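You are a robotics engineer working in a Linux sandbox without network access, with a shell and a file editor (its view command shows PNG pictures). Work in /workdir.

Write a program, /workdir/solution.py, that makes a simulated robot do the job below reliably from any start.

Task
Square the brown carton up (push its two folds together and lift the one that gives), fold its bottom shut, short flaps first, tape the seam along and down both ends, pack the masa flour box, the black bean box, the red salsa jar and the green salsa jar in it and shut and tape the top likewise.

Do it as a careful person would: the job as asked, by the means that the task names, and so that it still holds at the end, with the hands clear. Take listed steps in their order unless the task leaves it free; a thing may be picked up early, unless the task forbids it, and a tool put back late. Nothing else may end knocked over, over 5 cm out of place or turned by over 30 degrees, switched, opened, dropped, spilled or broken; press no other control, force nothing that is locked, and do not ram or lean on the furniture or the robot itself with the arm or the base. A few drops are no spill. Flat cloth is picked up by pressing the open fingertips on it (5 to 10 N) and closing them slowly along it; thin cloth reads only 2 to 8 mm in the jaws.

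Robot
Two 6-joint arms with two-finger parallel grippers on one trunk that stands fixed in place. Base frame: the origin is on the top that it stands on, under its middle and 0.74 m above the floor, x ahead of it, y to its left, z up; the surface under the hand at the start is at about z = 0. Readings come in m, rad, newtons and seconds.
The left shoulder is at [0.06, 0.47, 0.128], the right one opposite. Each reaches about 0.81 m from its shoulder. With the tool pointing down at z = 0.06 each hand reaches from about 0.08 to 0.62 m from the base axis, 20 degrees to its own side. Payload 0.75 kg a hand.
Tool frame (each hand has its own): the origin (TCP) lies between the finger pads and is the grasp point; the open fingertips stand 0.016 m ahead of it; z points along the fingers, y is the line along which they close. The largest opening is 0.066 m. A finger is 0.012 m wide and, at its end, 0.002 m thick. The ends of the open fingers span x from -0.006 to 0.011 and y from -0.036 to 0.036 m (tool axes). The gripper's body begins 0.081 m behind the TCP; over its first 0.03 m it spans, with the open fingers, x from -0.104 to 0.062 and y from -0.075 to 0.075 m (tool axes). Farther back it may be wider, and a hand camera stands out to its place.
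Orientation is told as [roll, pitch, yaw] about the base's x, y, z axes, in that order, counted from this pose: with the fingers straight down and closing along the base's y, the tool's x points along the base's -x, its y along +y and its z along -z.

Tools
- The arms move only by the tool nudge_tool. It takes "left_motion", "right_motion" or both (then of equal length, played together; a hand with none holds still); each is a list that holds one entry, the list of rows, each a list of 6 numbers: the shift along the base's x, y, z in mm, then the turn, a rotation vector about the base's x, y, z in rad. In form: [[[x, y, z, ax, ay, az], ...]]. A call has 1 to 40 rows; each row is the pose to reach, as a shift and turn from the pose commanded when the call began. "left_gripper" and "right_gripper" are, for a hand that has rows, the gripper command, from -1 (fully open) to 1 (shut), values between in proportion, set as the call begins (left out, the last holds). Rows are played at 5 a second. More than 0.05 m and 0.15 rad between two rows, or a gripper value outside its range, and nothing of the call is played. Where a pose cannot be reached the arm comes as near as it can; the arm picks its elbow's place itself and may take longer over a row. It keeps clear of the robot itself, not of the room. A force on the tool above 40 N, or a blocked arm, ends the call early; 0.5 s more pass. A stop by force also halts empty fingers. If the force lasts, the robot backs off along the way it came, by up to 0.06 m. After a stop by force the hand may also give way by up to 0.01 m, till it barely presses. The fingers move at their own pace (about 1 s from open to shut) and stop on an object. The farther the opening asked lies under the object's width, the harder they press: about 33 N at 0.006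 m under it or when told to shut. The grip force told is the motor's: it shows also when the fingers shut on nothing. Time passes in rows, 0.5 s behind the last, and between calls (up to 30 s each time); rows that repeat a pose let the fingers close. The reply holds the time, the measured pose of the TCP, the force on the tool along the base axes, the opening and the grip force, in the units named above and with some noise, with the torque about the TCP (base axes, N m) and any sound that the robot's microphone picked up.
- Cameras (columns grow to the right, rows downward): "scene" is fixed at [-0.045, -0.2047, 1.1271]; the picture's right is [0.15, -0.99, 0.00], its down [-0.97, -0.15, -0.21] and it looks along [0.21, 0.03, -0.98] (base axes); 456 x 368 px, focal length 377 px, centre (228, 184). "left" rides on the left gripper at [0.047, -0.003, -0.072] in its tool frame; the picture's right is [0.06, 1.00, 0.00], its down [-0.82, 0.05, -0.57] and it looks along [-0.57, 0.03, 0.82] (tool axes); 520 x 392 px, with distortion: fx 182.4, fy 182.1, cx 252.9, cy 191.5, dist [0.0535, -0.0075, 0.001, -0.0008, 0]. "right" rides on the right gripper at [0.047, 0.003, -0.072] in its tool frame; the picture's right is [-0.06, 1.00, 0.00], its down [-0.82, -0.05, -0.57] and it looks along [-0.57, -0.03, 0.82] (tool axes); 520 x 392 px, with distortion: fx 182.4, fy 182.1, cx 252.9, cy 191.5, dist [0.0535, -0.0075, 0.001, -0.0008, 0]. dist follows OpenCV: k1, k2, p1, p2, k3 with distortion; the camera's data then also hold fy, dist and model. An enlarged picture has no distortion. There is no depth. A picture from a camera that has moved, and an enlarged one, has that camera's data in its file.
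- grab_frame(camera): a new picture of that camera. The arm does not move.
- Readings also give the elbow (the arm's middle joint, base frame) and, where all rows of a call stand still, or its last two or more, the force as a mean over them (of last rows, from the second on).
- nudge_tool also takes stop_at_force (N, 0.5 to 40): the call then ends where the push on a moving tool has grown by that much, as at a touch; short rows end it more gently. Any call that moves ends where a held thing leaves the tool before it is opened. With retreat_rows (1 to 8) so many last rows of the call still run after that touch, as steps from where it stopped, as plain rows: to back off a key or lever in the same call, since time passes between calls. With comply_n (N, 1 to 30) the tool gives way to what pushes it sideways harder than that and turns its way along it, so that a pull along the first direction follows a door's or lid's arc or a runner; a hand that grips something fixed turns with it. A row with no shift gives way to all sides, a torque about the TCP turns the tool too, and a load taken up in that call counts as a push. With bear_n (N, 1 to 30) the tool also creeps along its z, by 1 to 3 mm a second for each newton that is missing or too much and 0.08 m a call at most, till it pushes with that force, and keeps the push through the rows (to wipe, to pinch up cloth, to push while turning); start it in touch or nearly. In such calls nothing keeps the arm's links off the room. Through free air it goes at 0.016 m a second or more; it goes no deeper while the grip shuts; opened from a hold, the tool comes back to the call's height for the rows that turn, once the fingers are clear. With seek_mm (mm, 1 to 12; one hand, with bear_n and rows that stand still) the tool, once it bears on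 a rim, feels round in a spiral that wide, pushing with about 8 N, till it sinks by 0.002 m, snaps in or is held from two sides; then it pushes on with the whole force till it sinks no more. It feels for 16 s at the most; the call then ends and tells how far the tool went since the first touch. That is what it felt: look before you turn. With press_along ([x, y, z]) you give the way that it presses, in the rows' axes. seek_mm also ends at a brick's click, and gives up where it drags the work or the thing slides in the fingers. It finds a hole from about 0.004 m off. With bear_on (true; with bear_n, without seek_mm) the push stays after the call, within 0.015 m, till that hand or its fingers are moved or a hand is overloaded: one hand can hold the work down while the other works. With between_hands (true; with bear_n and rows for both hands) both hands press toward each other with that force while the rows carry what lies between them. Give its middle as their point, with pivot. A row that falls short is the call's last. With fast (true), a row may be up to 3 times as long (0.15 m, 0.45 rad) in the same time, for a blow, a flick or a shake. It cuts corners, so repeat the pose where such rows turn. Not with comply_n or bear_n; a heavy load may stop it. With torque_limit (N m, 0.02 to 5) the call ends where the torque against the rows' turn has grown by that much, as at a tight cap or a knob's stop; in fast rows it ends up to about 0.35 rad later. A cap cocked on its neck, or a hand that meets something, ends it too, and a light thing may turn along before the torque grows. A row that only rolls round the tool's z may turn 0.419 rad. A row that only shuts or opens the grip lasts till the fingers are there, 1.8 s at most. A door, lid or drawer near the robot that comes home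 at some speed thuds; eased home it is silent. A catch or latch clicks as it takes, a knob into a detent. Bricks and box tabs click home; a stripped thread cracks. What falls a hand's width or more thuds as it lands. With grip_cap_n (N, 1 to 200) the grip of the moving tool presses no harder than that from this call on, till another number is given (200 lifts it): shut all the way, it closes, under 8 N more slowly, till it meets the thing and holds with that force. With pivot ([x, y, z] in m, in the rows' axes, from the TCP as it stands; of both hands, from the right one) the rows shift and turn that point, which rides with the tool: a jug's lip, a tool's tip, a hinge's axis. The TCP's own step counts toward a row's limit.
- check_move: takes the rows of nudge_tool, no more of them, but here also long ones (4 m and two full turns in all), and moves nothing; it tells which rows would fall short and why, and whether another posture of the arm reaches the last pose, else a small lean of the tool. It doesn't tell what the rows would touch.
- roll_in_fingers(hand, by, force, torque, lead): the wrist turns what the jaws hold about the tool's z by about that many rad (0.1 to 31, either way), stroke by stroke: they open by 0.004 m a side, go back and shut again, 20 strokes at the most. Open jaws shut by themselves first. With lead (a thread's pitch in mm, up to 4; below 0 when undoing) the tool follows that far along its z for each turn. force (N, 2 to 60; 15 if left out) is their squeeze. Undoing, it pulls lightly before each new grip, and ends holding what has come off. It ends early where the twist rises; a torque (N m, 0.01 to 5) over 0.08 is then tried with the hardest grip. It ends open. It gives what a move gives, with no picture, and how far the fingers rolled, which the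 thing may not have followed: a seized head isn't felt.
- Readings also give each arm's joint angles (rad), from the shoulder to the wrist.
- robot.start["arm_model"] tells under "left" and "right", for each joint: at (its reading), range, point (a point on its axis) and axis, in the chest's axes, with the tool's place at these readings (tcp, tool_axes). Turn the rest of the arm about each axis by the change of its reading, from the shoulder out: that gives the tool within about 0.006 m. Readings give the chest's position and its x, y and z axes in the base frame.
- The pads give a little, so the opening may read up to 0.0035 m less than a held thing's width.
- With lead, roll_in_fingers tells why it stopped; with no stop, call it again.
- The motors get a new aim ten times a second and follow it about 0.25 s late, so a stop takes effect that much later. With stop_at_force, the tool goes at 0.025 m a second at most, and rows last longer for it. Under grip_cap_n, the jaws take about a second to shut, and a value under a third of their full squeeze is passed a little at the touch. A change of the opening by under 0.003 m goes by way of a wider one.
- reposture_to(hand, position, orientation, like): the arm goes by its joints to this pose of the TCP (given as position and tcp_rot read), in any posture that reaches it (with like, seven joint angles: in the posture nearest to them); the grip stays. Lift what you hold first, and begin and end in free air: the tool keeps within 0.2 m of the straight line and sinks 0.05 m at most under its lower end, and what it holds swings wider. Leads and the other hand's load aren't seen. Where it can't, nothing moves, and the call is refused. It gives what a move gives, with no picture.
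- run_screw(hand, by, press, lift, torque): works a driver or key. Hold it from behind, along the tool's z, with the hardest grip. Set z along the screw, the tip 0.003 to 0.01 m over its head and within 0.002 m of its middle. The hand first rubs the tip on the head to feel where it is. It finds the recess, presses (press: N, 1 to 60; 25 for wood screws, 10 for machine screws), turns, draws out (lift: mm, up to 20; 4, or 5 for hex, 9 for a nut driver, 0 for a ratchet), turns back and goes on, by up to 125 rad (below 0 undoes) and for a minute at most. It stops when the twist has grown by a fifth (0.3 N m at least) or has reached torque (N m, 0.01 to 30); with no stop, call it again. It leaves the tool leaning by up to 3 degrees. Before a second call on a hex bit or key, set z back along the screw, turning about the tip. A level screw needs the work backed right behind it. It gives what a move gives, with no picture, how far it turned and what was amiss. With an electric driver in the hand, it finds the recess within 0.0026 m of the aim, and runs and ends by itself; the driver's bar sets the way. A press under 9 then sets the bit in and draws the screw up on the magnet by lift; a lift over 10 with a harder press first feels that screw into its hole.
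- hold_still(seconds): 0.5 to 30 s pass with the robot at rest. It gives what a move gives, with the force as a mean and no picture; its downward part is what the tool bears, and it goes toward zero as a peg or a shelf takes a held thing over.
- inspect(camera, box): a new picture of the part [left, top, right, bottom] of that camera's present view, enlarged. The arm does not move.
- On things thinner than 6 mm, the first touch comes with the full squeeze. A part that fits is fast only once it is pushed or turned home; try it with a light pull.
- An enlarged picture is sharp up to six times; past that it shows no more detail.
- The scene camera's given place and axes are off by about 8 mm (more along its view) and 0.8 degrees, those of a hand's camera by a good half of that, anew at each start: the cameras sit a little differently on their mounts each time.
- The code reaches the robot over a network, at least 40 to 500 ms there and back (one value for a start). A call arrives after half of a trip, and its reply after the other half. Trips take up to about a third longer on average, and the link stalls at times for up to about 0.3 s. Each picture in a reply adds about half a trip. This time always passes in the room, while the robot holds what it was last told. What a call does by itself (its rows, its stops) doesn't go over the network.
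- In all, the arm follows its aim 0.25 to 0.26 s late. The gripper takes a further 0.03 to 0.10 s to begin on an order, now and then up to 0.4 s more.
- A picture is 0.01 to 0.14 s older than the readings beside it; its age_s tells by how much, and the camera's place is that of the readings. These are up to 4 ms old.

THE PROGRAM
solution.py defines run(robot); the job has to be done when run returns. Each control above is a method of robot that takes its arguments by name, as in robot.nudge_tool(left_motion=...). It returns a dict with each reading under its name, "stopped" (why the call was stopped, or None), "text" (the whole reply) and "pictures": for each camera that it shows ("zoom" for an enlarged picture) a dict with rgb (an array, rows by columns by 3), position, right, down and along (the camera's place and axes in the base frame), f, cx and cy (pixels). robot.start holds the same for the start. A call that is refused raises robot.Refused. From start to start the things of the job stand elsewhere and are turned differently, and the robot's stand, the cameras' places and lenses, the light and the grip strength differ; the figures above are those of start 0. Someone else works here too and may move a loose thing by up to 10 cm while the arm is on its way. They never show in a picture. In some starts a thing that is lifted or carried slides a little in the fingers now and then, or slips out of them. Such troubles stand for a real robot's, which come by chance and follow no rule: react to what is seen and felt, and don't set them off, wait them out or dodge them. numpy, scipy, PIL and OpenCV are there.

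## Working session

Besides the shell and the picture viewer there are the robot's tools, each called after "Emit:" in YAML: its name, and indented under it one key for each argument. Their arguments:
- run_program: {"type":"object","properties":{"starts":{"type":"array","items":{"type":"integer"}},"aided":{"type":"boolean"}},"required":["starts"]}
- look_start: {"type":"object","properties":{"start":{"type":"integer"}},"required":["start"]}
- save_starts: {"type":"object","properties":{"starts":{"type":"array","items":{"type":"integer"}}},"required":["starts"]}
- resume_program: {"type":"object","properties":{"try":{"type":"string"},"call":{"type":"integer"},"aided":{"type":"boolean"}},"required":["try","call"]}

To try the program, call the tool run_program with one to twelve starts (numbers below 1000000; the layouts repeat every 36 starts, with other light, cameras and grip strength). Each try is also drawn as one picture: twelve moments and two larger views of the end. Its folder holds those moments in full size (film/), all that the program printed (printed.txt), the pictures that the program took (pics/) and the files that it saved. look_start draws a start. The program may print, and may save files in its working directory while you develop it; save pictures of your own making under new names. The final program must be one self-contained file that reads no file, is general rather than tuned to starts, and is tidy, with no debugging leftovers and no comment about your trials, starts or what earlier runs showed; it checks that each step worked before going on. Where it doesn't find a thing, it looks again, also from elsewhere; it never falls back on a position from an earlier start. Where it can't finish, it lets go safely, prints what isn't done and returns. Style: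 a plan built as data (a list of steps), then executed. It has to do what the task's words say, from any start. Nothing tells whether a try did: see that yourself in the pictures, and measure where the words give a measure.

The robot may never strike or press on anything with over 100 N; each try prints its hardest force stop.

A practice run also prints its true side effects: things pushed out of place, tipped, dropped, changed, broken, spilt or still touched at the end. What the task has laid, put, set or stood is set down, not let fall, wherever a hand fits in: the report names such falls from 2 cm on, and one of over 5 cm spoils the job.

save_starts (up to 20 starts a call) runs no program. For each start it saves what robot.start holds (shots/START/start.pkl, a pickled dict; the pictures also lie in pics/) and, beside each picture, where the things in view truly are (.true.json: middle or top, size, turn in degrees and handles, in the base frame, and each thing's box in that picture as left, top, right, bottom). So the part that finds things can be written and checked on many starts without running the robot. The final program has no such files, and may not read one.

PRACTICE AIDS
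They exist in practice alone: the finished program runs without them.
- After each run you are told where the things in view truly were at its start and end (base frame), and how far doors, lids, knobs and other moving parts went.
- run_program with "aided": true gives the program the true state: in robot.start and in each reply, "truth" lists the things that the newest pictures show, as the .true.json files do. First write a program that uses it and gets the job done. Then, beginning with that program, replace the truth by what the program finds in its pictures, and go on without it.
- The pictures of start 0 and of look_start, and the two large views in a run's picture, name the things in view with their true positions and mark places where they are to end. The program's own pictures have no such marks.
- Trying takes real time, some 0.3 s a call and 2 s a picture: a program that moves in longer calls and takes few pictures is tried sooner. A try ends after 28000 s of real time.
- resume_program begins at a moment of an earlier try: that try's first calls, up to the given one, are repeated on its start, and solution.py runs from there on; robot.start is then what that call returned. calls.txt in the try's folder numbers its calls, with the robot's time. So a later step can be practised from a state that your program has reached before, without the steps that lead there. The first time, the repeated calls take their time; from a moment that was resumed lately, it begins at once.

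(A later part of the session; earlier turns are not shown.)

```bash
cd /workdir/dev; cat kin.py space.py rig.py
```

```text
import numpy as np
from scipy.spatial.transform import Rotation as Rot

DOWN = np.diag([-1.0, 1.0, -1.0])
X, Y, Z = np.eye(3)
SIDES = ('left', 'right')


def vec(*a):
    return np.array(a, float)


def unit(v):
    v = np.asarray(v, float)
    return v / np.linalg.norm(v)


def rot(axis, angle):
    return Rot.from_rotvec(np.asarray(axis, float) * angle).as_matrix()


def rotvec(R):
    return Rot.from_matrix(R).as_rotvec()


def pose(p, R=None):
    T = np.eye(4)
    T[:3, 3] = p
    if R is not None:
        T[:3, :3] = R
    return T


def inv(T):
    return pose(-T[:3, :3].T @ T[:3, 3], T[:3, :3].T)


def at(T, p):
    return np.asarray(p, float) @ T[:3, :3].T + T[:3, 3]


def aim(z, back):
    """Tool axes with the fingers along z and the hand camera on the side of `back`."""
    z = unit(z)
    x = unit(np.asarray(back, float) - z * np.dot(back, z))
    return np.column_stack([x, np.cross(z, x), z])


def blend(A, B, t):
    R = Rot.from_rotvec(rotvec(B[:3, :3] @ A[:3, :3].T) * t).as_matrix() @ A[:3, :3]
    return pose(A[:3, 3] + (B[:3, 3] - A[:3, 3]) * t, R)


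def apart(A, B):
    return np.linalg.norm(A[:3, 3] - B[:3, 3]), np.linalg.norm(rotvec(A[:3, :3] @ B[:3, :3].T))


SHOULDER = {'left': vec(0.06, 0.47, 0.128), 'right': vec(0.06, -0.47, 0.128)}
SIGN = {'left': vec(-1, 1, 1, -1, 1, -1), 'right': vec(1, 1, 1, 1, 1, 1)}
UPPER, FORE, HAND = vec(0.0596, 0, 0.3), 0.3, 0.1998
LOW = vec(-3.054, -1.815, 0.035, -3.054, -1.832, -3.054)
HIGH = vec(3.054, 1.221, 3.106, 3.054, 2.199, 3.054)


def rz(a):
    c, s = np.cos(a), np.sin(a)
    return np.array([[c, -s, 0], [s, c, 0], [0, 0, 1.0]])


def ry(a):
    c, s = np.cos(a), np.sin(a)
    return np.array([[c, 0, s], [0, 1.0, 0], [-s, 0, c]])


def rx(a):
    c, s = np.cos(a), np.sin(a)
    return np.array([[1.0, 0, 0], [0, c, -s], [0, s, c]])


def chain(side, q):
    """Tool pose, joint points and joint axes; q is counted as for the right arm."""
    R0 = rz(q[0])
    R1 = R0 @ ry(q[1])
    R2 = R1 @ ry(q[2])
    R3 = R2 @ rz(q[3])
    R4 = R3 @ ry(q[4])
    s = SHOULDER[side]
    e = s + R1 @ UPPER
    w = e + R2[:, 2] * FORE
    T = pose(w + R4[:, 2] * HAND, R4 @ rz(q[5]))
    return T, np.array([s, s, e, w, w, w]), np.array([Z, R0[:, 1], R0[:, 1], R2[:, 2], R3[:, 1], R4[:, 2]])


def fk(side, q):
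    return chain(side, q)[0]


def jacobian(side, q):
    T, points, axes = chain(side, q)
    return np.vstack([np.cross(axes, T[:3, 3] - points).T, axes.T])


def wrap(a):
    return (a + np.pi) % (2 * np.pi) - np.pi


def ik(side, T, near=None):
    """Joint angles for a tool pose, in the posture nearest to `near`; None if out of reach."""
    w = T[:3, 3] - T[:3, 2] * HAND - SHOULDER[side]
    upper, lead = np.linalg.norm(UPPER), np.arctan2(UPPER[0], UPPER[2])
    r, d = np.hypot(w[0], w[1]), np.linalg.norm(w)
    c = (d * d - upper ** 2 - FORE ** 2) / (2 * upper * FORE)
    if abs(c) > 1:
        return None
    bend = np.arccos(c)
    q0 = np.arctan2(w[1], w[0])
    q1 = np.arctan2(r, w[2]) - np.arctan2(FORE * np.sin(bend), upper + FORE * c) - lead
    q2 = bend + lead
    M = (rz(q0) @ ry(q1 + q2)).T @ T[:3, :3]
    q3, q4, q5 = np.arctan2(M[1, 2], M[0, 2]), np.arccos(np.clip(M[2, 2], -1, 1)), np.arctan2(M[2, 1], -M[2, 0])
    both = [vec(q0, q1, q2, q3, q4, q5), vec(q0, q1, q2, wrap(q3 + np.pi), -q4, wrap(q5 + np.pi))]
    if near is None:
        return min(both, key=lambda q: abs(q[3]))
    for q in both:
        q[[3, 5]] = near[[3, 5]] + wrap(q[[3, 5]] - near[[3, 5]])
    return min(both, key=lambda q: np.abs(q - near).sum())


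def postures(side, T):
    """All joint angles within the limits for a tool pose."""
    q = ik(side, T)
    if q is None:
        return []
    flipped = vec(*q[:3], wrap(q[3] + np.pi), -q[4], wrap(q[5] + np.pi))
    return [p for p in (q, flipped) if margin(p) > 0]


def margin(q):
    return -1.0 if q is None else min((q - LOW).min(), (HIGH - q).min())


# Balls that cover the hand (tool axes: x, y, z, radius) and the table's fixtures (middle, half sizes).
HULL = np.array([(3, 34, 11, 8), (3, -34, 11, 8), (3, 0, 11, 8), (0, 39, -12, 17), (0, -39, -12, 17), (-2, 40, -45, 28),
                 (-2, -40, -45, 28), (0, 56, -85, 27), (0, -56, -85, 27), (0, 0, -85, 27), (45, 0, -81, 22),
                 (-88, 0, -117, 32), (-50, 0, -115, 22), (-9, 0, -125, 35), (0, 0, -165, 36), (0, 0, -200, 42)]) / 1000
FIXTURES = {'pole': (pose((0, 0, 0.6)), vec(0.02, 0.02, 0.6)), 'pole foot': (pose((0, 0, 0)), vec(0.045, 0.045, 0.03)),
            'table': (pose((0, 0, -0.5)), vec(2, 2, 0.5)), 'wall': (pose((1.18, 0, 0)), vec(0.5, 2, 2)),
            'left base': (pose((0.04, 0.47, 0)), vec(0.09, 0.08, 0.1)),
            'right base': (pose((0.04, -0.47, 0)), vec(0.09, 0.08, 0.1))}


def balls(side, q, load=None):
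    """Balls that cover the forearm, the hand and what it holds."""
    T, points, _ = chain(side, q)
    hull = HULL if load is None else np.vstack([HULL, load])
    forearm = np.linspace(points[2], points[3], 6)[:-1]
    return np.vstack([at(T, hull[:, :3]), forearm]), np.r_[hull[:, 3], [0.042] * 5]


class Space:
    """The room round one arm: boxes, and the other arm as it stands."""

    def __init__(self, side, boxes, other, load=None):
        self.side, self.other, self.load, self.names = side, other, load, list(boxes)
        self.frames = np.array([inv(T) for T, _ in boxes.values()])
        self.halves = np.array([half for _, half in boxes.values()])

    def gaps(self, q):
        """The arm's distance from each box and, last, from the other arm."""
        p, r = balls(self.side, q, self.load)
        d = abs(p @ self.frames[:, :3, :3].transpose(0, 2, 1) + self.frames[:, None, :3, 3]) - self.halves[:, None]
        boxes = np.linalg.norm(d.clip(0), axis=2) + d.max(2).clip(None, 0) - r
        arms = np.linalg.norm(p[:, None] - self.other[0], axis=2) - r[:, None] - self.other[1]
        return np.r_[boxes.min(1), arms.min()]

    def route(self, start, goal, room=0.02):
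        """Corners of a free way through joint space; near its ends it may be as tight as they are."""
        ends = [(q, self.gaps(q) - 0.002) for q in (start, goal)]

        def free(a, b):
            n = int(np.abs(b - a).max() / 0.04) + 2
            for t in (np.arange(n) * 0.618 + 0.5) % 1:
                q = a + (b - a) * t
                need = np.min([g + 0.03 * np.abs(q - e).max() for e, g in ends], 0).clip(None, room)
                if (self.gaps(q) < need).any():
                    return False
            return True

        if free(start, goal):
            return [goal]
        chance = np.random.default_rng(0)
        trees, best = [[[start]], [[goal]]], None
        for i in range(600):
            spread = 0.15 + i / 600
            q = start + (goal - start) * chance.uniform(size=6) + chance.normal(size=6) * spread - vec(0, 0.2, 0.1, 0, 0, 0)
            if margin(q) < 0.1:
                continue
            ways = []
            for tree in trees:
                near = sorted(tree, key=lambda way: length(way + [q]) + length([way[-1], q]))[:2]
                way = next((way + [q] for way in near if free(way[-1], q)), None)
                if way:
                    tree.append(way)
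                    ways.append(way)
            if len(ways) == 2:
                best = min(filter(None, (best, ways[0] + ways[1][-2::-1])), key=length)
            if best and i > 40:
                return best[1:]
        raise Trouble('the %s arm finds no free way' % self.side)


def length(way):
    return np.linalg.norm(np.diff(way, axis=0) * vec(1.5, 1.5, 1.5, 1, 1, 0.6), axis=1).sum()


class Trouble(Exception):
    """A step did not work."""


OPEN = 0.066
GIVE = vec(0, 0.0312, 0.0276, 0.108, 0.084, 0)
FRICTION = vec(0.0048, 0.0026, 0.0079, 0.0021, 0.0017, 0.0044)
LOAD_FRICTION = vec(0, 0.52, 0.06, 0.18, 0.38, 0)


def path_of(start, targets, speed=0.15, spin=0.6):
    """Poses at five a second on straight lines through the targets."""
    out = []
    for end in targets:
        d, a = apart(start, end)
        n = max(1, int(np.ceil(5 * max(d / speed, a / spin))))
        out += [blend(start, end, (i + 1) / n) for i in range(n)]
        start = end
    return out


class Arm:
    """What is known of one arm. Joint angles and poses are the true ones, after calibration."""

    def __init__(self, side, reading):
        self.side = side
        self.offset = np.zeros(6)
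        self.lens = np.eye(4)
        self.lean = np.zeros(6)
        self.trim = np.zeros(6)
        self.load = None
        self.burden = np.zeros(4)
        self.take(reading)
        self.resync()

    def take(self, reading):
        self.raw = np.delete(reading[self.side + '_joint angles'], 2) * SIGN[self.side]
        turn = Rot.from_euler('xyz', reading[self.side + '_tcp_rot']).as_matrix() @ DOWN
        self.told = pose(reading[self.side + '_position'], turn)
        self.gap = reading[self.side + '_finger_gap']
        self.squeeze = reading[self.side + '_grasp_force']
        self.force = np.array(reading[self.side + '_wrist_force'])
        self.torque = np.array(reading[self.side + '_wrist_torque'])

    def sag(self, q):
        """How far the soft joints hang beyond their command; the burden is a place on the tool and a share of the hand's weight."""
        T, points, axes = chain(self.side, q)
        levers = (0.37 * vec(0, 1, 0, 0, 0, 0)[:, None] * (points[2] - points) + 0.21 * vec(0, 1, 1, 0, 0, 0)[:, None] * (points[3] - points)
                  + at(T, vec(-0.015, 0, -0.125)) - points + self.burden[3] * (at(T, self.burden[:3]) - points))
        return -np.cross(axes, levers)[:, 2] * GIVE

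    def resync(self):
        """After a stop the command is the pose that the arm stands in."""
        self.cmd, self.goal, self.anchored = self.told, self.q, False
        self.lean, self.trim = np.zeros(6), np.zeros(6)

    @property
    def q(self):
        return self.raw + self.offset

    @property
    def T(self):
        return fk(self.side, self.q) @ inv(fk(self.side, self.raw)) @ self.told

    @property
    def aimed(self):
        return fk(self.side, self.goal)

    def solve(self, poses, near=None):
        """Joint angles along a path of poses."""
        out, q = [], self.goal if near is None else near
        for T in poses:
            q = ik(self.side, T, q)
            if margin(None if q is None else q - self.offset) < 0.01:
                raise Trouble('the %s arm cannot reach %s' % (self.side, np.round(T[:3, 3], 3)))
            out.append(q)
        return out

    def swing(self, q, start=None, pace=1.0):
        """Joint angles along a straight line in joint space."""
        start = self.goal if start is None else start
        P = [fk(self.side, start + (q - start) * t) for t in np.linspace(0, 1, 11)]
        d, a = np.max([apart(A, B) for A, B in zip(P, P[1:])], 0) * 10
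        n = int(max(d / 0.042, a / 0.135, np.abs(q - start).max() / 0.17) / pace) + 1
        return [start + (q - start) * (i + 1) / n for i in range(n)]

    def commands(self, joints):
        """Poses to command so that the joints, soft and sticky, pass through these angles."""
        out = []
        for q in joints:
            sag = self.sag(q)
            friction = FRICTION + LOAD_FRICTION * abs(sag)
            self.lean = np.clip(self.lean + 5 * (q - self.goal) / friction, -1, 1)
            self.goal = q
            out.append(fk(self.side, q - self.offset - sag + self.lean * friction + self.trim))
        return out


class Rig:
    """The robot's controls, in true poses."""

    def __init__(self, robot):
        self.robot = robot
        self.arms = {s: Arm(s, robot.start) for s in SIDES}
        self.left, self.right = self.arms['left'], self.arms['right']
        scene = robot.start['pictures']['scene']
        self.frame = scene['rgb'].shape[1::-1]
        self.scene = Camera(scene)
        self.lenses = {s: Camera(robot.start['pictures'][s]) for s in SIDES}
        self.mounts = {s: inv(self.arms[s].told) @ self.lenses[s].told for s in SIDES}
        self.heard = ''
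        self.boxes = dict(FIXTURES)

    def call(self, name, **args):
        reply = getattr(self.robot, name)(**args)
        if 'left_position' in reply:
            for arm in self.arms.values():
                arm.take(reply)
        return reply

    def play(self, joints, gaps=None, **options):
        """Runs the arms together through lists of joint angles; False if they were stopped."""
        n = max(len(j) for j in joints.values())
        cmds = {a: a.commands(list(j) + [j[-1]] * (n - len(j))) for a, j in joints.items()}
        rows, last = {a: [] for a in cmds}, {a: a.cmd for a in cmds}
        for i in range(n):
            steps = [apart(last[a], c[i]) for a, c in cmds.items()]
            k = int(max(max(d / 0.049, t / 0.147) for d, t in steps)) + 1
            for a, c in cmds.items():
                rows[a] += [blend(last[a], c[i], (j + 1) / k) for j in range(k)]
                last[a] = c[i]
        for i in range(0, len(rows[a]), 40):
            args = dict(options)
            for a, poses in rows.items():
                args[a.side + '_motion'] = [[
                    np.r_[(T[:3, 3] - a.cmd[:3, 3]) * 1000, rotvec(T[:3, :3] @ a.cmd[:3, :3].T)].round(5).tolist()
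                    for T in poses[i:i + 40]]]
                a.cmd = poses[i:i + 40][-1]
                if gaps and a in gaps:
                    args[a.side + '_gripper'] = float(1 - 2 * np.clip(gaps[a] / OPEN, 0, 1))
            reply = self.call('nudge_tool', **args)
            self.heard = reply['text']
            if reply['stopped'] or 'out of reach' in reply['text']:
                for a in rows:
                    a.resync()
                return False
        return True

    def move(self, arm, *targets, speed=0.15, spin=0.6, gap=None, **options):
        joints = arm.solve(path_of(arm.aimed, targets, speed, spin))
        return self.play({arm: joints}, None if gap is None else {arm: gap}, **options)

    def move_both(self, left, right, speed=0.15, spin=0.6, gaps=None):
        """Both hands through their targets, arriving at each pair together."""
        paths, last = {self.left: [], self.right: []}, (self.left.aimed, self.right.aimed)
        for pair in zip(left, right):
            n = max(len(path_of(A, [B], speed, spin)) for A, B in zip(last, pair))
            for path, A, B in zip(paths.values(), last, pair):
                path += [blend(A, B, (i + 1) / n) for i in range(n)]
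            last = pair
        return self.play({a: a.solve(p) for a, p in paths.items()}, gaps)

    def swing(self, goals, gaps=None, pace=1.0):
        """Moves arms by their joints; a goal is a pose, joint angles or a list of those."""
        joints = {}
        for arm, targets in goals.items():
            joints[arm], last = [], arm.goal
            for g in targets if isinstance(targets, list) else [targets]:
                q = g if g.ndim == 1 else arm.solve([g], last)[0]
                joints[arm] += arm.swing(q, last, pace)
                last = q
            arm.trim = np.zeros(6)
        return self.play(joints, gaps)

    def other(self, arm):
        return self.left if arm is self.right else self.right

    def space(self, arm):
        other = self.other(arm)
        return Space(arm.side, self.boxes, balls(other.side, other.goal, other.load), arm.load)

    def posture(self, arm, poses):
        """The joint angles nearest to the present ones from which the tool can pass through these poses."""
        path = [poses[0]] + path_of(poses[0], poses[1:])
        for q in sorted(postures(arm.side, poses[0]), key=lambda q: length([arm.goal, q])):
            try:
                joints = arm.solve(path, q)
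            except Trouble:
                continue
            if len(joints) < 2 or np.abs(np.diff(joints, axis=0)).max() < 0.6:
                return q
        raise Trouble('the %s arm cannot reach %s' % (arm.side, np.round(poses[-1][:3, 3], 3)))

    def travel(self, arm, goal, *onward, gap=None):
        """Goes round what is in the way, to joint angles or to a pose from which the onward poses are reached."""
        q = goal if goal.ndim == 1 else self.posture(arm, [goal, *onward])
        for _ in range(3):
            if not arm.anchored or apart(arm.T, arm.aimed)[0] > 0.007:
                self.anchor(arm, arm.q)
            corners, start = [], arm.goal
            for end in self.space(arm).route(arm.goal, q):
                if start[4] * end[4] < 0:
                    before, after = np.clip((start[4] - np.sign(start[4]) * vec(0.2, -0.2)) / (start[4] - end[4]), 0, 1)
                    self.swing({arm: corners + [start + (end - start) * before]})
                    self.anchor(arm, start + (end - start) * after)
                    corners = []
                corners.append(end)
                start = end
            if self.swing({arm: corners}, None if gap is None else {arm: gap}) and np.abs(arm.q - q).max() < 0.2:
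                return
            arm.resync()
        raise Trouble('the %s arm was stopped on its way' % arm.side)

    def anchor(self, arm, q):
        """Commands joint angles outright; this also takes the wrist through its stretched posture."""
        arm.trim = np.zeros(6)
        T = arm.commands([q])[0]
        self.call('reposture_to', hand=arm.side, position=T[:3, 3].tolist(),
                  orientation=Rot.from_matrix(T[:3, :3] @ DOWN).as_euler('xyz').tolist(),
                  like=np.insert((q - arm.offset) * SIGN[arm.side], 2, 0).tolist())
        arm.cmd, arm.anchored = T, True

    def settle(self, *arms, within=0.0015, tries=2):
        """Takes out what the joints have fallen short by, in free air."""
        for _ in range(tries):
            off = [a for a in arms if apart(a.T, a.aimed)[0] > within]
            if not off:
                return
            for a in off:
                error = a.goal - a.q
                a.lean = np.where(abs(error) > 0.002, np.sign(error), a.lean)
                a.trim += np.clip(error, -0.01, 0.01) * 0.8
            self.play({a: [a.goal] for a in off})

    def grip(self, arm, gap, rows=4, **options):
        return self.play({arm: [arm.goal] * rows}, {arm: gap}, **options)

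    def place_of(self, name):
        if name == 'scene':
            return self.scene.T
        return self.arms[name].T @ self.mounts[name] @ self.arms[name].lens

    def look(self, name, around=None):
        """A picture from a camera; enlarged to the given points, if there are any."""
        if around is None:
            picture = self.call('grab_frame', camera=name)['pictures'][name]
        else:
            lens = self.scene if name == 'scene' else self.lenses[name]
            size = vec(*lens.rgb.shape[1::-1])
            px = np.clip(lens.project(around, self.place_of(name)), 0, size)
            half = size / 2 * np.clip((np.ptp(px, axis=0) / size).max(), 1 / 6, 1)
            middle = np.clip((px.min(0) + px.max(0)) / 2, half, size - half)
            box = np.r_[middle - half, middle + half].round().astype(int).tolist()
            picture = self.call('inspect', camera=name, box=box)['pictures']['zoom']
        camera = Camera(picture)
        told = self.scene.told if name == 'scene' else self.arms[name].told @ self.mounts[name]
        camera.T = self.place_of(name) @ pose(np.zeros(3), told[:3, :3].T @ camera.told[:3, :3])
        return camera
```

```bash
cd /workdir/dev; for f in cam.py calib.py dbg.py xh.py; do echo "### $f"; cat $f; done
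```

```text
### cam.py
import cv2
from scipy.ndimage import map_coordinates
from scipy.optimize import least_squares


class Camera:
    """A picture with its lens and its place (columns of T: right, down, along)."""

    def __init__(self, pic, T=None):
        self.rgb = pic.get('rgb')
        self.K = np.array([[pic['f'], 0, pic['cx']], [0, pic.get('fy', pic['f']), pic['cy']], [0, 0, 1]])
        self.dist = np.array(pic.get('dist', np.zeros(5)), float)
        R = Rot.from_matrix(np.column_stack([pic['right'], pic['down'], pic['along']])).as_matrix()
        self.told = pose(pic['position'], R)
        self.T = self.told if T is None else T

    def project(self, points, T=None):
        p = at(inv(self.T if T is None else T), points)
        x, y = np.moveaxis(p[..., :2] / np.maximum(p[..., 2:], 1e-3), -1, 0)
        k1, k2, p1, p2, _ = self.dist
        r = np.minimum(x * x + y * y, 4.0)
        s = 1 + k1 * r + k2 * r * r
        u = x * s + 2 * p1 * x * y + p2 * (r + 2 * x * x)
        v = y * s + p1 * (r + 2 * y * y) + 2 * p2 * x * y
        return np.stack([self.K[0, 0] * u + self.K[0, 2], self.K[1, 1] * v + self.K[1, 2]], -1) - 0.5

    def local_rays(self, px):
        px = np.asarray(px, float) + 0.5
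        n = cv2.undistortPointsIter(px.reshape(-1, 1, 2), self.K, self.dist, None, None, (3, 30, 1e-6)).reshape(px.shape)
        d = np.concatenate([n, np.ones(px.shape[:-1] + (1,))], -1)
        return d / np.linalg.norm(d, axis=-1, keepdims=True)

    def rays(self, px):
        return self.local_rays(px) @ self.T[:3, :3].T

    def on_plane(self, px, z=0.0):
        d = self.rays(px)
        return self.T[:3, 3] + d * (z - self.T[2, 3]) / d[..., 2:]
### calib.py


def twist(x):
    return pose(x[:3], Rot.from_rotvec(x[3:6]).as_matrix())


def corners(middle, half):
    return np.asarray(middle) + np.array([[i, j, k] for i in (-1, 1) for j in (-1, 1) for k in (-1, 1)]) * half


def grey(rgb):
    return cv2.cvtColor(rgb, cv2.COLOR_RGB2GRAY)


def sheet_map(camera, sheet, size, scale):
    """For each cell of a grid on the plane `sheet`, the pixel that shows it."""
    u, v = np.meshgrid(np.arange(size[0]), np.arange(size[1]))
    grid = np.stack([(u - size[0] / 2) / scale, (v - size[1] / 2) / scale, u * 0], -1)
    return camera.project(at(sheet, grid)).astype(np.float32)


def flatten_on(camera, px):
    return grey(cv2.remap(camera.rgb, px[..., 0], px[..., 1], cv2.INTER_CUBIC))


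def match_sheets(a, b):
    """The homography between two flattened views, with the matches that bear it out."""
    sift = cv2.SIFT_create(contrastThreshold=0.02)
    (ka, da), (kb, db) = (sift.detectAndCompute(cv2.normalize(g, None, 0, 255, cv2.NORM_MINMAX), None) for g in (a, b))
    if min(len(ka), len(kb)) < 10:
        return None
    pairs = [m for m, n in cv2.BFMatcher().knnMatch(da, db, k=2) if m.distance < 0.82 * n.distance]
    if len(pairs) < 10:
        return None
    pa, pb = np.float32([ka[m.queryIdx].pt for m in pairs]), np.float32([kb[m.trainIdx].pt for m in pairs])
    H, good = cv2.findHomography(pa, pb, cv2.RANSAC, 3)
    if H is None or good.sum() < 10 or not 0.3 < np.linalg.det(H[:2, :2]) < 3:
        return None
    return H, pa[good[:, 0] > 0], pb[good[:, 0] > 0]


def sample(field, points):
    points = np.asarray(points, np.float32)
    return np.stack([map_coordinates(field[..., k], points.T[::-1], order=1) for k in range(field.shape[-1])], -1)


def triangulate(cameras, pixels):
    A, b = 0, 0
    for camera, px in zip(cameras, pixels):
        d = camera.rays(px)
        across = np.eye(3) - d[..., :, None] * d[..., None, :]
        A, b = A + across, b + across @ camera.T[:3, 3]
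    return np.linalg.solve(A, b[..., None])[..., 0]


def sheet_pose(middle, normal):
    right = unit(np.cross(Z, normal))
    return pose(middle, np.column_stack([right, np.cross(-normal, right), -normal]))


def locate_sheet(scene, views, guess):
    """The leaflet's plane, from what the scene camera and the hand views see of it."""
    maps = [sheet_map(c, guess, (900, 640), 1000) for c in [scene] + views]
    flats = [flatten_on(c, m) for c, m in zip([scene] + views, maps)]
    middles, normals = [], []
    for view, px, flat in zip(views, maps[1:], flats[1:]):
        found = match_sheets(flats[0], flat)
        if found and len(found[1]) >= 15:
            P = triangulate((scene, view), (sample(maps[0], found[1]), sample(px, found[2])))
            normal = np.linalg.svd(P - P.mean(0), full_matrices=False)[2][2]
            normals.append(normal * np.sign(normal[2]))
            middles.append(P)
    if not middles:
        return None
    return sheet_pose(np.percentile(np.vstack(middles), [3, 97], axis=0).mean(0), unit(np.median(normals, 0)))


def track_sheet(scene, views, sheet):
    """Marks of the leaflet: their scene pixels and, for each view, which of them it shows and where."""
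    size = (640, 480)
    maps = [sheet_map(c, sheet, size, 1300) for c in [scene] + views]
    flats = [flatten_on(c, m) for c, m in zip([scene] + views, maps)]
    model = cv2.GaussianBlur(flats[0].astype(np.float32), (0, 0), 1.5)
    marks = cv2.goodFeaturesToTrack(model[50:-50, 50:-50], 160, 0.03, 17)[:, 0].astype(int) + 50
    seen = []
    for view, px, flat in zip(views, maps[1:], flats[1:]):
        found, ids, places = match_sheets(flats[0], flat), [], []
        if found:
            px = cv2.warpPerspective(px, found[0], size, flags=cv2.INTER_LINEAR | cv2.WARP_INVERSE_MAP)
            image = cv2.GaussianBlur(flatten_on(view, px).astype(np.float32), (0, 0), 1.5)
            for j, (u, v) in enumerate(marks):
                patch = image[v - 22:v + 23, u - 22:u + 23]
                s = cv2.matchTemplate(patch, model[v - 16:v + 17, u - 16:u + 17], cv2.TM_CCOEFF_NORMED)
                b, a = np.unravel_index(s.argmax(), s.shape)
                if s.max() > 0.85 and 0 < min(a, b) and max(a, b) < 12 and patch.min() > 5:
                    da = (s[b, a - 1] - s[b, a + 1]) / 2 / (s[b, a - 1] - 2 * s[b, a] + s[b, a + 1] - 1e-9)
                    db = (s[b - 1, a] - s[b + 1, a]) / 2 / (s[b - 1, a] - 2 * s[b, a] + s[b + 1, a] - 1e-9)
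                    ids.append(j)
                    places.append((u + a - 6 + da, v + b - 6 + db))
        seen.append((ids, sample(px, places)) if len(ids) >= 12 else None)
    return maps[0][marks[:, 1], marks[:, 0]], seen


def adjust(rig, scene, shots, sheet):
    """Fits the joints' zero errors and the cameras' mounts to the views of the leaflet."""
    marks, seen = track_sheet(scene, [view for _, _, view in shots], sheet)
    rays = scene.local_rays(marks)
    used = [(arm, fk(arm.side, raw), raw, view) + s for (arm, raw, view), s in zip(shots, seen) if s]
    spread = np.r_[[0.008] * 3, [0.01] * 3, 1, 1, 1, np.tile(np.r_[[0.03] * 6, [0.003] * 3, [0.005] * 3], 2)]
    first = {'left': 9, 'right': 21}

    def places(x):
        S, L = scene.T @ twist(x[:6]), sheet @ twist(vec(0, 0, x[6], x[7], x[8], 0))
        d = rays @ S[:3, :3].T
        return S[:3, 3] + d * ((L[:3, 3] - S[:3, 3]) @ L[:3, 2] / (d @ L[:3, 2]))[:, None]

    def misfit(x):
        P, out = places(x), []
        for arm, told, raw, view, ids, px in used:
            k, mount = first[arm.side], rig.mounts[arm.side]
            T = fk(arm.side, raw + x[k:k + 6]) @ mount @ twist(x[k + 6:k + 12]) @ inv(told @ mount) @ view.told
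            out.append(((view.project(P[ids], T) - px) * 182 / view.K[0, 0] * 4 / np.sqrt(len(ids))).ravel())
        return np.concatenate(out + [x / spread * 0.08])

    if min(sum(u[0] is arm for u in used) for arm in rig.arms.values()) < 4:
        return None
    fit = least_squares(misfit, np.zeros(33), loss='soft_l1', f_scale=0.2, x_scale=spread.clip(0, 0.03), max_nfev=25)
    return fit.x, np.median(abs(fit.fun)), places(fit.x)[np.unique(np.concatenate([u[4] for u in used]))], len(used)


# Where the hand stands, how it is rolled about its line of sight, and how far that line lies off the camera's axis.
VIEWS = {
    'right': [((0.24, -0.30, 0.30), 0.0, -0.35), ((0.24, -0.42, 0.17), 0.5, 0.40), ((0.30, -0.20, 0.24), -0.4, 0.40),
              ((0.30, -0.05, 0.16), 0.5, 0.35), ((0.20, -0.10, 0.17), -0.5, -0.30), ((0.19, -0.22, 0.14), 0.1, 0.30),
              ((0.20, -0.38, 0.26), -0.3, -0.25)],
    'left': [((0.30, 0.18, 0.24), 0.0, -0.30), ((0.28, 0.02, 0.17), 0.4, -0.30), ((0.24, -0.08, 0.18), -0.5, 0.30),
             ((0.20, -0.02, 0.26), 0.5, 0.35), ((0.17, 0.12, 0.15), -0.4, -0.25), ((0.33, 0.08, 0.14), 0.0, 0.35),
             ((0.26, 0.24, 0.15), 0.5, 0.30)]}
REST = {'left': vec(-0.55, -0.55, 1.95, 0, 1.55, 0), 'right': vec(0.35, -0.75, 2.1, 0, 1.6, 0)}


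def view_pose(point, target, roll, off):
    sight = unit(target - vec(*point) - 0.06 * Z)
    return pose(point, aim(sight, rot(sight, roll) @ -Z) @ ry(0.607 - off))


def calibrate(rig):
    """Learns the true hand and camera poses by looking at the leaflet from many postures."""
    sheet = sheet_pose(vec(0.54, -0.28, 0.13), unit(vec(-2, 0, 1)))
    shots, scene = [], None
    rig.swing({rig.left: REST['left'], rig.right: REST['right']})
    for arm in (rig.right, rig.left):
        for i, (point, roll, off) in enumerate(VIEWS[arm.side]):
            if i == 0 and scene is None:
                scene = rig.look('scene', at(sheet, corners(np.zeros(3), vec(0.32, 0.22, 0.04))))
            q = ik(arm.side, view_pose(point, sheet[:3, 3], roll, off))
            if margin(q) < 0.08:
                continue
            rig.swing({arm: [q, q]})
            around = at(sheet, corners(np.zeros(3), vec(0.26, 0.18, 0))) if arm is rig.left else None
            shots.append((arm, arm.raw, rig.look(arm.side, around)))
            if arm is rig.right and i in (2, 6):
                found = locate_sheet(scene, [s[2] for s in shots], sheet)
                sheet = sheet if found is None else found
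        rig.swing({arm: REST[arm.side]})
    scene = rig.look('scene', at(sheet, corners(np.zeros(3), vec(0.23, 0.17, 0))))
    result = adjust(rig, scene, shots, sheet)
    if result is None or result[1] > 0.2:
        raise Trouble('the leaflet could not be matched for the calibration')
    x, _, rig.leaflet, _ = result
    rig.scene.T = scene.T @ twist(x[:6]) @ inv(scene.T) @ rig.scene.T
    for arm, k in ((rig.left, 9), (rig.right, 21)):
        arm.offset, arm.lens = x[k:k + 6], twist(x[k + 6:k + 12])
        arm.goal = arm.goal + arm.offset
    return result
### dbg.py


import pickle, os, time, signal, traceback
np.set_printoptions(precision=4, suppress=True, linewidth=170)


def watchdog(wall=900, cpu=200):
    def bark(*a):
        raise SystemExit('watchdog')
    signal.signal(signal.SIGALRM, bark); signal.alarm(wall)
    signal.signal(signal.SIGPROF, bark); signal.setitimer(signal.ITIMER_PROF, cpu)
watchdog()

TRUTH, COUNT, LOG = {}, [0], []
_call = Rig.call
def _logged(self, name, **args):
    COUNT[0] += 1
    r = _call(self, name, **args)
    for t in r.get('truth') or []:
        TRUTH[t['name'].replace('brown carton ', '')] = dict(t, n=COUNT[0])
    if name == 'nudge_tool':
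        odd = [l for l in r['text'].split('\n') if not l.startswith(('left_', 'right_', 'chest', 'clock')) and 'joints allow' not in l and 'stops so far' not in l]
        if odd or r['stopped']:
            print('   !!', COUNT[0], odd)
        LOG.append({a.side: (a.goal.copy(), a.q, a.lean.copy(), 0, a.force) for a in self.arms.values() if a.side + '_motion' in args})
    return r
Rig.call = _logged

def flatten(o):
    if isinstance(o, Arm): return ('@arm', o.side)
    if isinstance(o, Rig): return ('@rig',)
    if type(o).__module__ == Rig.__module__ and hasattr(o, '__dict__') and not callable(o):
        return ('@obj', type(o).__name__, {k: flatten(v) for k, v in o.__dict__.items()})
    if isinstance(o, dict): return {k: flatten(v) for k, v in o.items()}
    if isinstance(o, list): return [flatten(v) for v in o]
    return o

def inflate(o, rig):
    if isinstance(o, tuple) and o and isinstance(o[0], str):
        if o[0] == '@arm': return rig.arms[o[1]]
        if o[0] == '@rig': return rig
        if o[0] == '@obj':
            x = globals()[o[1]].__new__(globals()[o[1]]); x.__dict__.update(inflate(o[2], rig)); return x
    if isinstance(o, dict): return {k: inflate(v, rig) for k, v in o.items()}
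    if isinstance(o, list): return [inflate(v, rig) for v in o]
    return o

def save(rig, name=None, extra=None):
    d = dict(arms={s: a.__dict__ for s, a in rig.arms.items()}, n=COUNT[0], truth=TRUTH, extra=flatten(extra),
             rig=flatten({k: v for k, v in rig.__dict__.items() if k not in ('robot', 'arms', 'left', 'right')}))
    pickle.dump(d, open('ck%d.pkl' % COUNT[0], 'wb'))
    pickle.dump(LOG, open('log.pkl', 'wb'))
    print('## saved', name or '', 'call', COUNT[0])

def begin(robot, run=None, n=None):
    for t in robot.start.get('truth') or []:
        TRUTH[t['name'].replace('brown carton ', '')] = t
    if run is None:
        return Rig(robot), None
    import glob
    d = pickle.load(open(glob.glob('/workdir/runs/%03d_*/ck%d.pkl' % (run, n))[0], 'rb'))
    rig = Rig.__new__(Rig); rig.robot = robot; rig.arms = {}
    for s in SIDES:
        rig.arms[s] = Arm.__new__(Arm); rig.arms[s].__dict__.update(dict(load=None, trim=np.zeros(6), burden=np.zeros(4), anchored=False), **d['arms'][s])
    rig.left, rig.right = rig.arms['left'], rig.arms['right']
    rig.boxes = dict(FIXTURES)
    rig.__dict__.update(inflate(d['rig'], rig)); COUNT[0] = d['n']
    TRUTH.update({**d['truth'], **TRUTH})
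    return rig, inflate(d['extra'], rig)

def show(a, tag=''):
    M, C = a.T, a.aimed
    print(f'[{COUNT[0]}] {tag} {a.side} p', M[:3, 3], 'err', np.round((M[:3, 3] - C[:3, 3]) * 1000, 1), np.round(np.degrees(rotvec(M[:3, :3] @ C[:3, :3].T)), 1), 'F', a.force, 'gap', a.gap, a.squeeze)

def cube(c, r):
    return np.asarray(c) + np.array([[i, j, k] for i in (-1, 1) for j in (-1, 1) for k in (-1, 1)]) * r

def peek(rig, c, r=0.15, cam='scene', tag=''):
    p = rig.look(cam, cube(c, r))
    n = COUNT[0]
    print(f'[{n}] {tag}', ' '.join('%s=%d' % (k.replace(' flap', '').replace(' bottom', 'B').replace(' top', 'T').replace(' wall', 'W'), t['now']) for k, t in sorted(TRUTH.items()) if 'now' in t and t.get('n') == n and t['now'] != 0),
          [(k, t.get('centre') or t.get('top'), t.get('yaw'), t.get('tilt')) for k, t in TRUTH.items() if k in ('brown carton',) and t.get('n') == n])
    return p


_play = Rig.play
QUIET = set()
def _checked(self, joints, gaps=None, **options):
    for a, js in joints.items():
        sp = self.space(a)
        o = self.other(a)
        worst = np.full(len(sp.names) + 1, 9.0)
        for i, q in enumerate(js):
            if o in joints: sp.other = balls(o.side, joints[o][min(i, len(joints[o]) - 1)], o.load)
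            worst = np.minimum(worst, sp.gaps(q))
            if os.environ.get('V'): print('      ', a.side[0], np.round(fk(a.side, q)[:3, 3], 3), np.round(q, 2), {n: round(w * 1000) for n, w in zip(sp.names + ['arm'], sp.gaps(q)) if w < 0.005 and n not in QUIET})
        bad = {n: round(w * 1000) for n, w in zip(sp.names + ['arm'], worst) if w < (0.005 if n != 'table' else -0.003) and n not in QUIET}
        if bad: print('   ~~', COUNT[0] + 1, a.side, bad)
    return _play(self, joints, gaps, **options)
Rig.play = _checked
DRY = 'dry' in os.getcwd()
### xh.py


def down(p, yaw=0.0):
    return pose(p, rz(yaw) @ DOWN)

def hand(p, z, back):
    return pose(p, aim(z, back))

def best_yaw(arm, p, yaw, any_yaw=False):
    out = np.arctan2(*(p - SHOULDER[arm.side])[1::-1])
    return out if any_yaw else out + wrap(2 * (yaw - out)) / 2

def shift(T, *d):
    return pose(T[:3, 3] + (vec(*d) if len(d) == 3 else d[0]), T[:3, :3])

def carry(rig, arm, p, yaw, to, yaw2, jar):
    p, to = vec(p[0], p[1], 0.052), vec(to[0], to[1], 0.052)
    A, B = down(p, best_yaw(arm, p, yaw, jar)), down(to, best_yaw(arm, to, yaw2, jar))
    rig.swing({arm: shift(A, 0, 0, 0.07)}, {arm: OPEN}); rig.settle(arm)
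    rig.move(arm, A); show(arm, 'at')
    rig.grip(arm, 0); show(arm, 'grip')
    rig.move(arm, shift(A, 0, 0, 0.085))
    rig.swing({arm: shift(B, 0, 0, 0.085)})
    rig.move(arm, B); show(arm, 'put')
    rig.grip(arm, OPEN)
    rig.move(arm, shift(B, 0, 0, 0.07))

def tip(p, R):
    return pose(p - R[:, 2] * 0.016, R)

def gun_truth():
    g = TRUTH['red tape gun']
    h = np.array(g['handles'][0]); c = np.array(g['centre'])
    yaw = np.radians(g['yaw']); R = rz(yaw)
    return pose(vec(c[0], c[1], 0.03) + R @ vec(0.141, -0.055, 0), R)

def gun_at(p, t, lean):
    """Gun frame with roller centre p, travel t, handle leaning forward by lean from the vertical."""
    a = -(Z * np.cos(lean) + t * np.sin(lean)); k = np.cross(Z, t)
    return pose(p, np.column_stack([a, np.cross(k, a), k]))

def gun_grip(alpha, a, k=-0.006):
    return hand(vec(a, 0.037, k), vec(np.cos(alpha), 0, -np.sin(alpha)), -Z)

def gun_in_hand(arm, nsign=None):
    """Gun frame from the truth's two points and the pinch axis."""
    g = TRUTH['red tape gun']; h = np.array(g['handles'][0]); c = np.array(g['centre'])
    n = arm.T[:3, 1] * np.sign(arm.T[:3, 1] @ (c - h) if nsign is None else nsign)
    d = c - h; a = unit(d - n * (d @ n))
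    pitch = np.arctan2(d @ n, np.linalg.norm(d - n * (d @ n))) - np.arctan2(0.018, 0.093)
    R = np.column_stack([a, n, np.cross(a, n)])
    G = pose(h - R @ vec(-0.234, 0.037, 0), R)
    H = inv(G) @ arm.T
    print('  gun: roller', G[:3, 3], 'grip at', H[:3, 3], 'alpha %.1f pitch %.1f' % (np.degrees(np.arctan2(-H[2, 2], H[0, 2])), np.degrees(pitch)), 'gap', arm.gap)
    return G, H

def watch(rig, arm, eye, target, up=Z):
    """Puts the hand camera at eye, looking at target."""
    sight = unit(np.asarray(target) - eye)
    R = aim(sight, up) @ ry(0.607 - 0.3)
    rig.swing({arm: pose(eye - R @ vec(0.047, 0, -0.072), R)})

def lying():
    """lf, direction to the right fold, wall angle: from the truth."""
    c = TRUTH.get('brown carton'); w = TRUTH['left wall']
    ax = -unit(np.array(w['axis']) * vec(1, 1, 0)); u = np.cross(ax, Z)
    p = np.array(w['pivot']); th = np.radians(w['now'])
    return p * vec(1, 1, 0) - u * 0.15 * np.cos(th), u, w['now']

def nose(p, R, d):
    """Hand pose whose fingertips' corner that leads along d is at p."""
    c = max((R @ vec(x, 0, 0.016) for x in (-0.006, 0.011)), key=lambda c: c @ d)
    return pose(p - c, R)

def el(d, e):
    return aim(d * np.cos(np.radians(e)) - Z * np.sin(np.radians(e)), -d * np.sin(np.radians(e)) - Z * np.cos(np.radians(e)))

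def tips(p, R):
    return pose(p - R @ vec(0.0035, 0, 0.017), R)

def finger(p, R, d, gap=OPEN):
    """Hand pose with the tip of the finger on the side of d at p."""
    return pose(p - R @ vec(0.0035, np.sign(R[:, 1] @ d) * (gap / 2 + 0.001), 0.017), R)

def carton_truth():
    """Frame at the walls' middle: x from the right wall to the left, z toward the top flaps."""
    g = lambda k: np.array(TRUTH[k]['centre'])
    l, r = g('left wall'), g('right wall')
    u = unit(l - r); h = np.array(TRUTH['left wall']['axis']) * -1.0; h = unit(h - u * (h @ u))
    return pose((l + r) / 2, np.column_stack([u, np.cross(h, u), h]))

def clamp_pose(c, d, roll, half, tilt=0.0):
    """Hand that points along d at the wall `half` before c; roll 0 has the camera below."""
    R = aim(d, -Z); axis = d * np.sign(d[1])
    R = rot(axis, roll) @ R @ ry(tilt)
    return tips(c - d * half, R)

def truth_boxes(rig):
    for k in ('masa flour box', 'black bean box', 'red salsa jar', 'green salsa jar', 'red tape gun', 'carton leaflet'):
        if k in TRUTH:
            t = TRUTH[k]
            rig.boxes[k] = (pose(t['centre'], rz(np.radians(t['yaw']))), np.array(t['size']) / 2)
```

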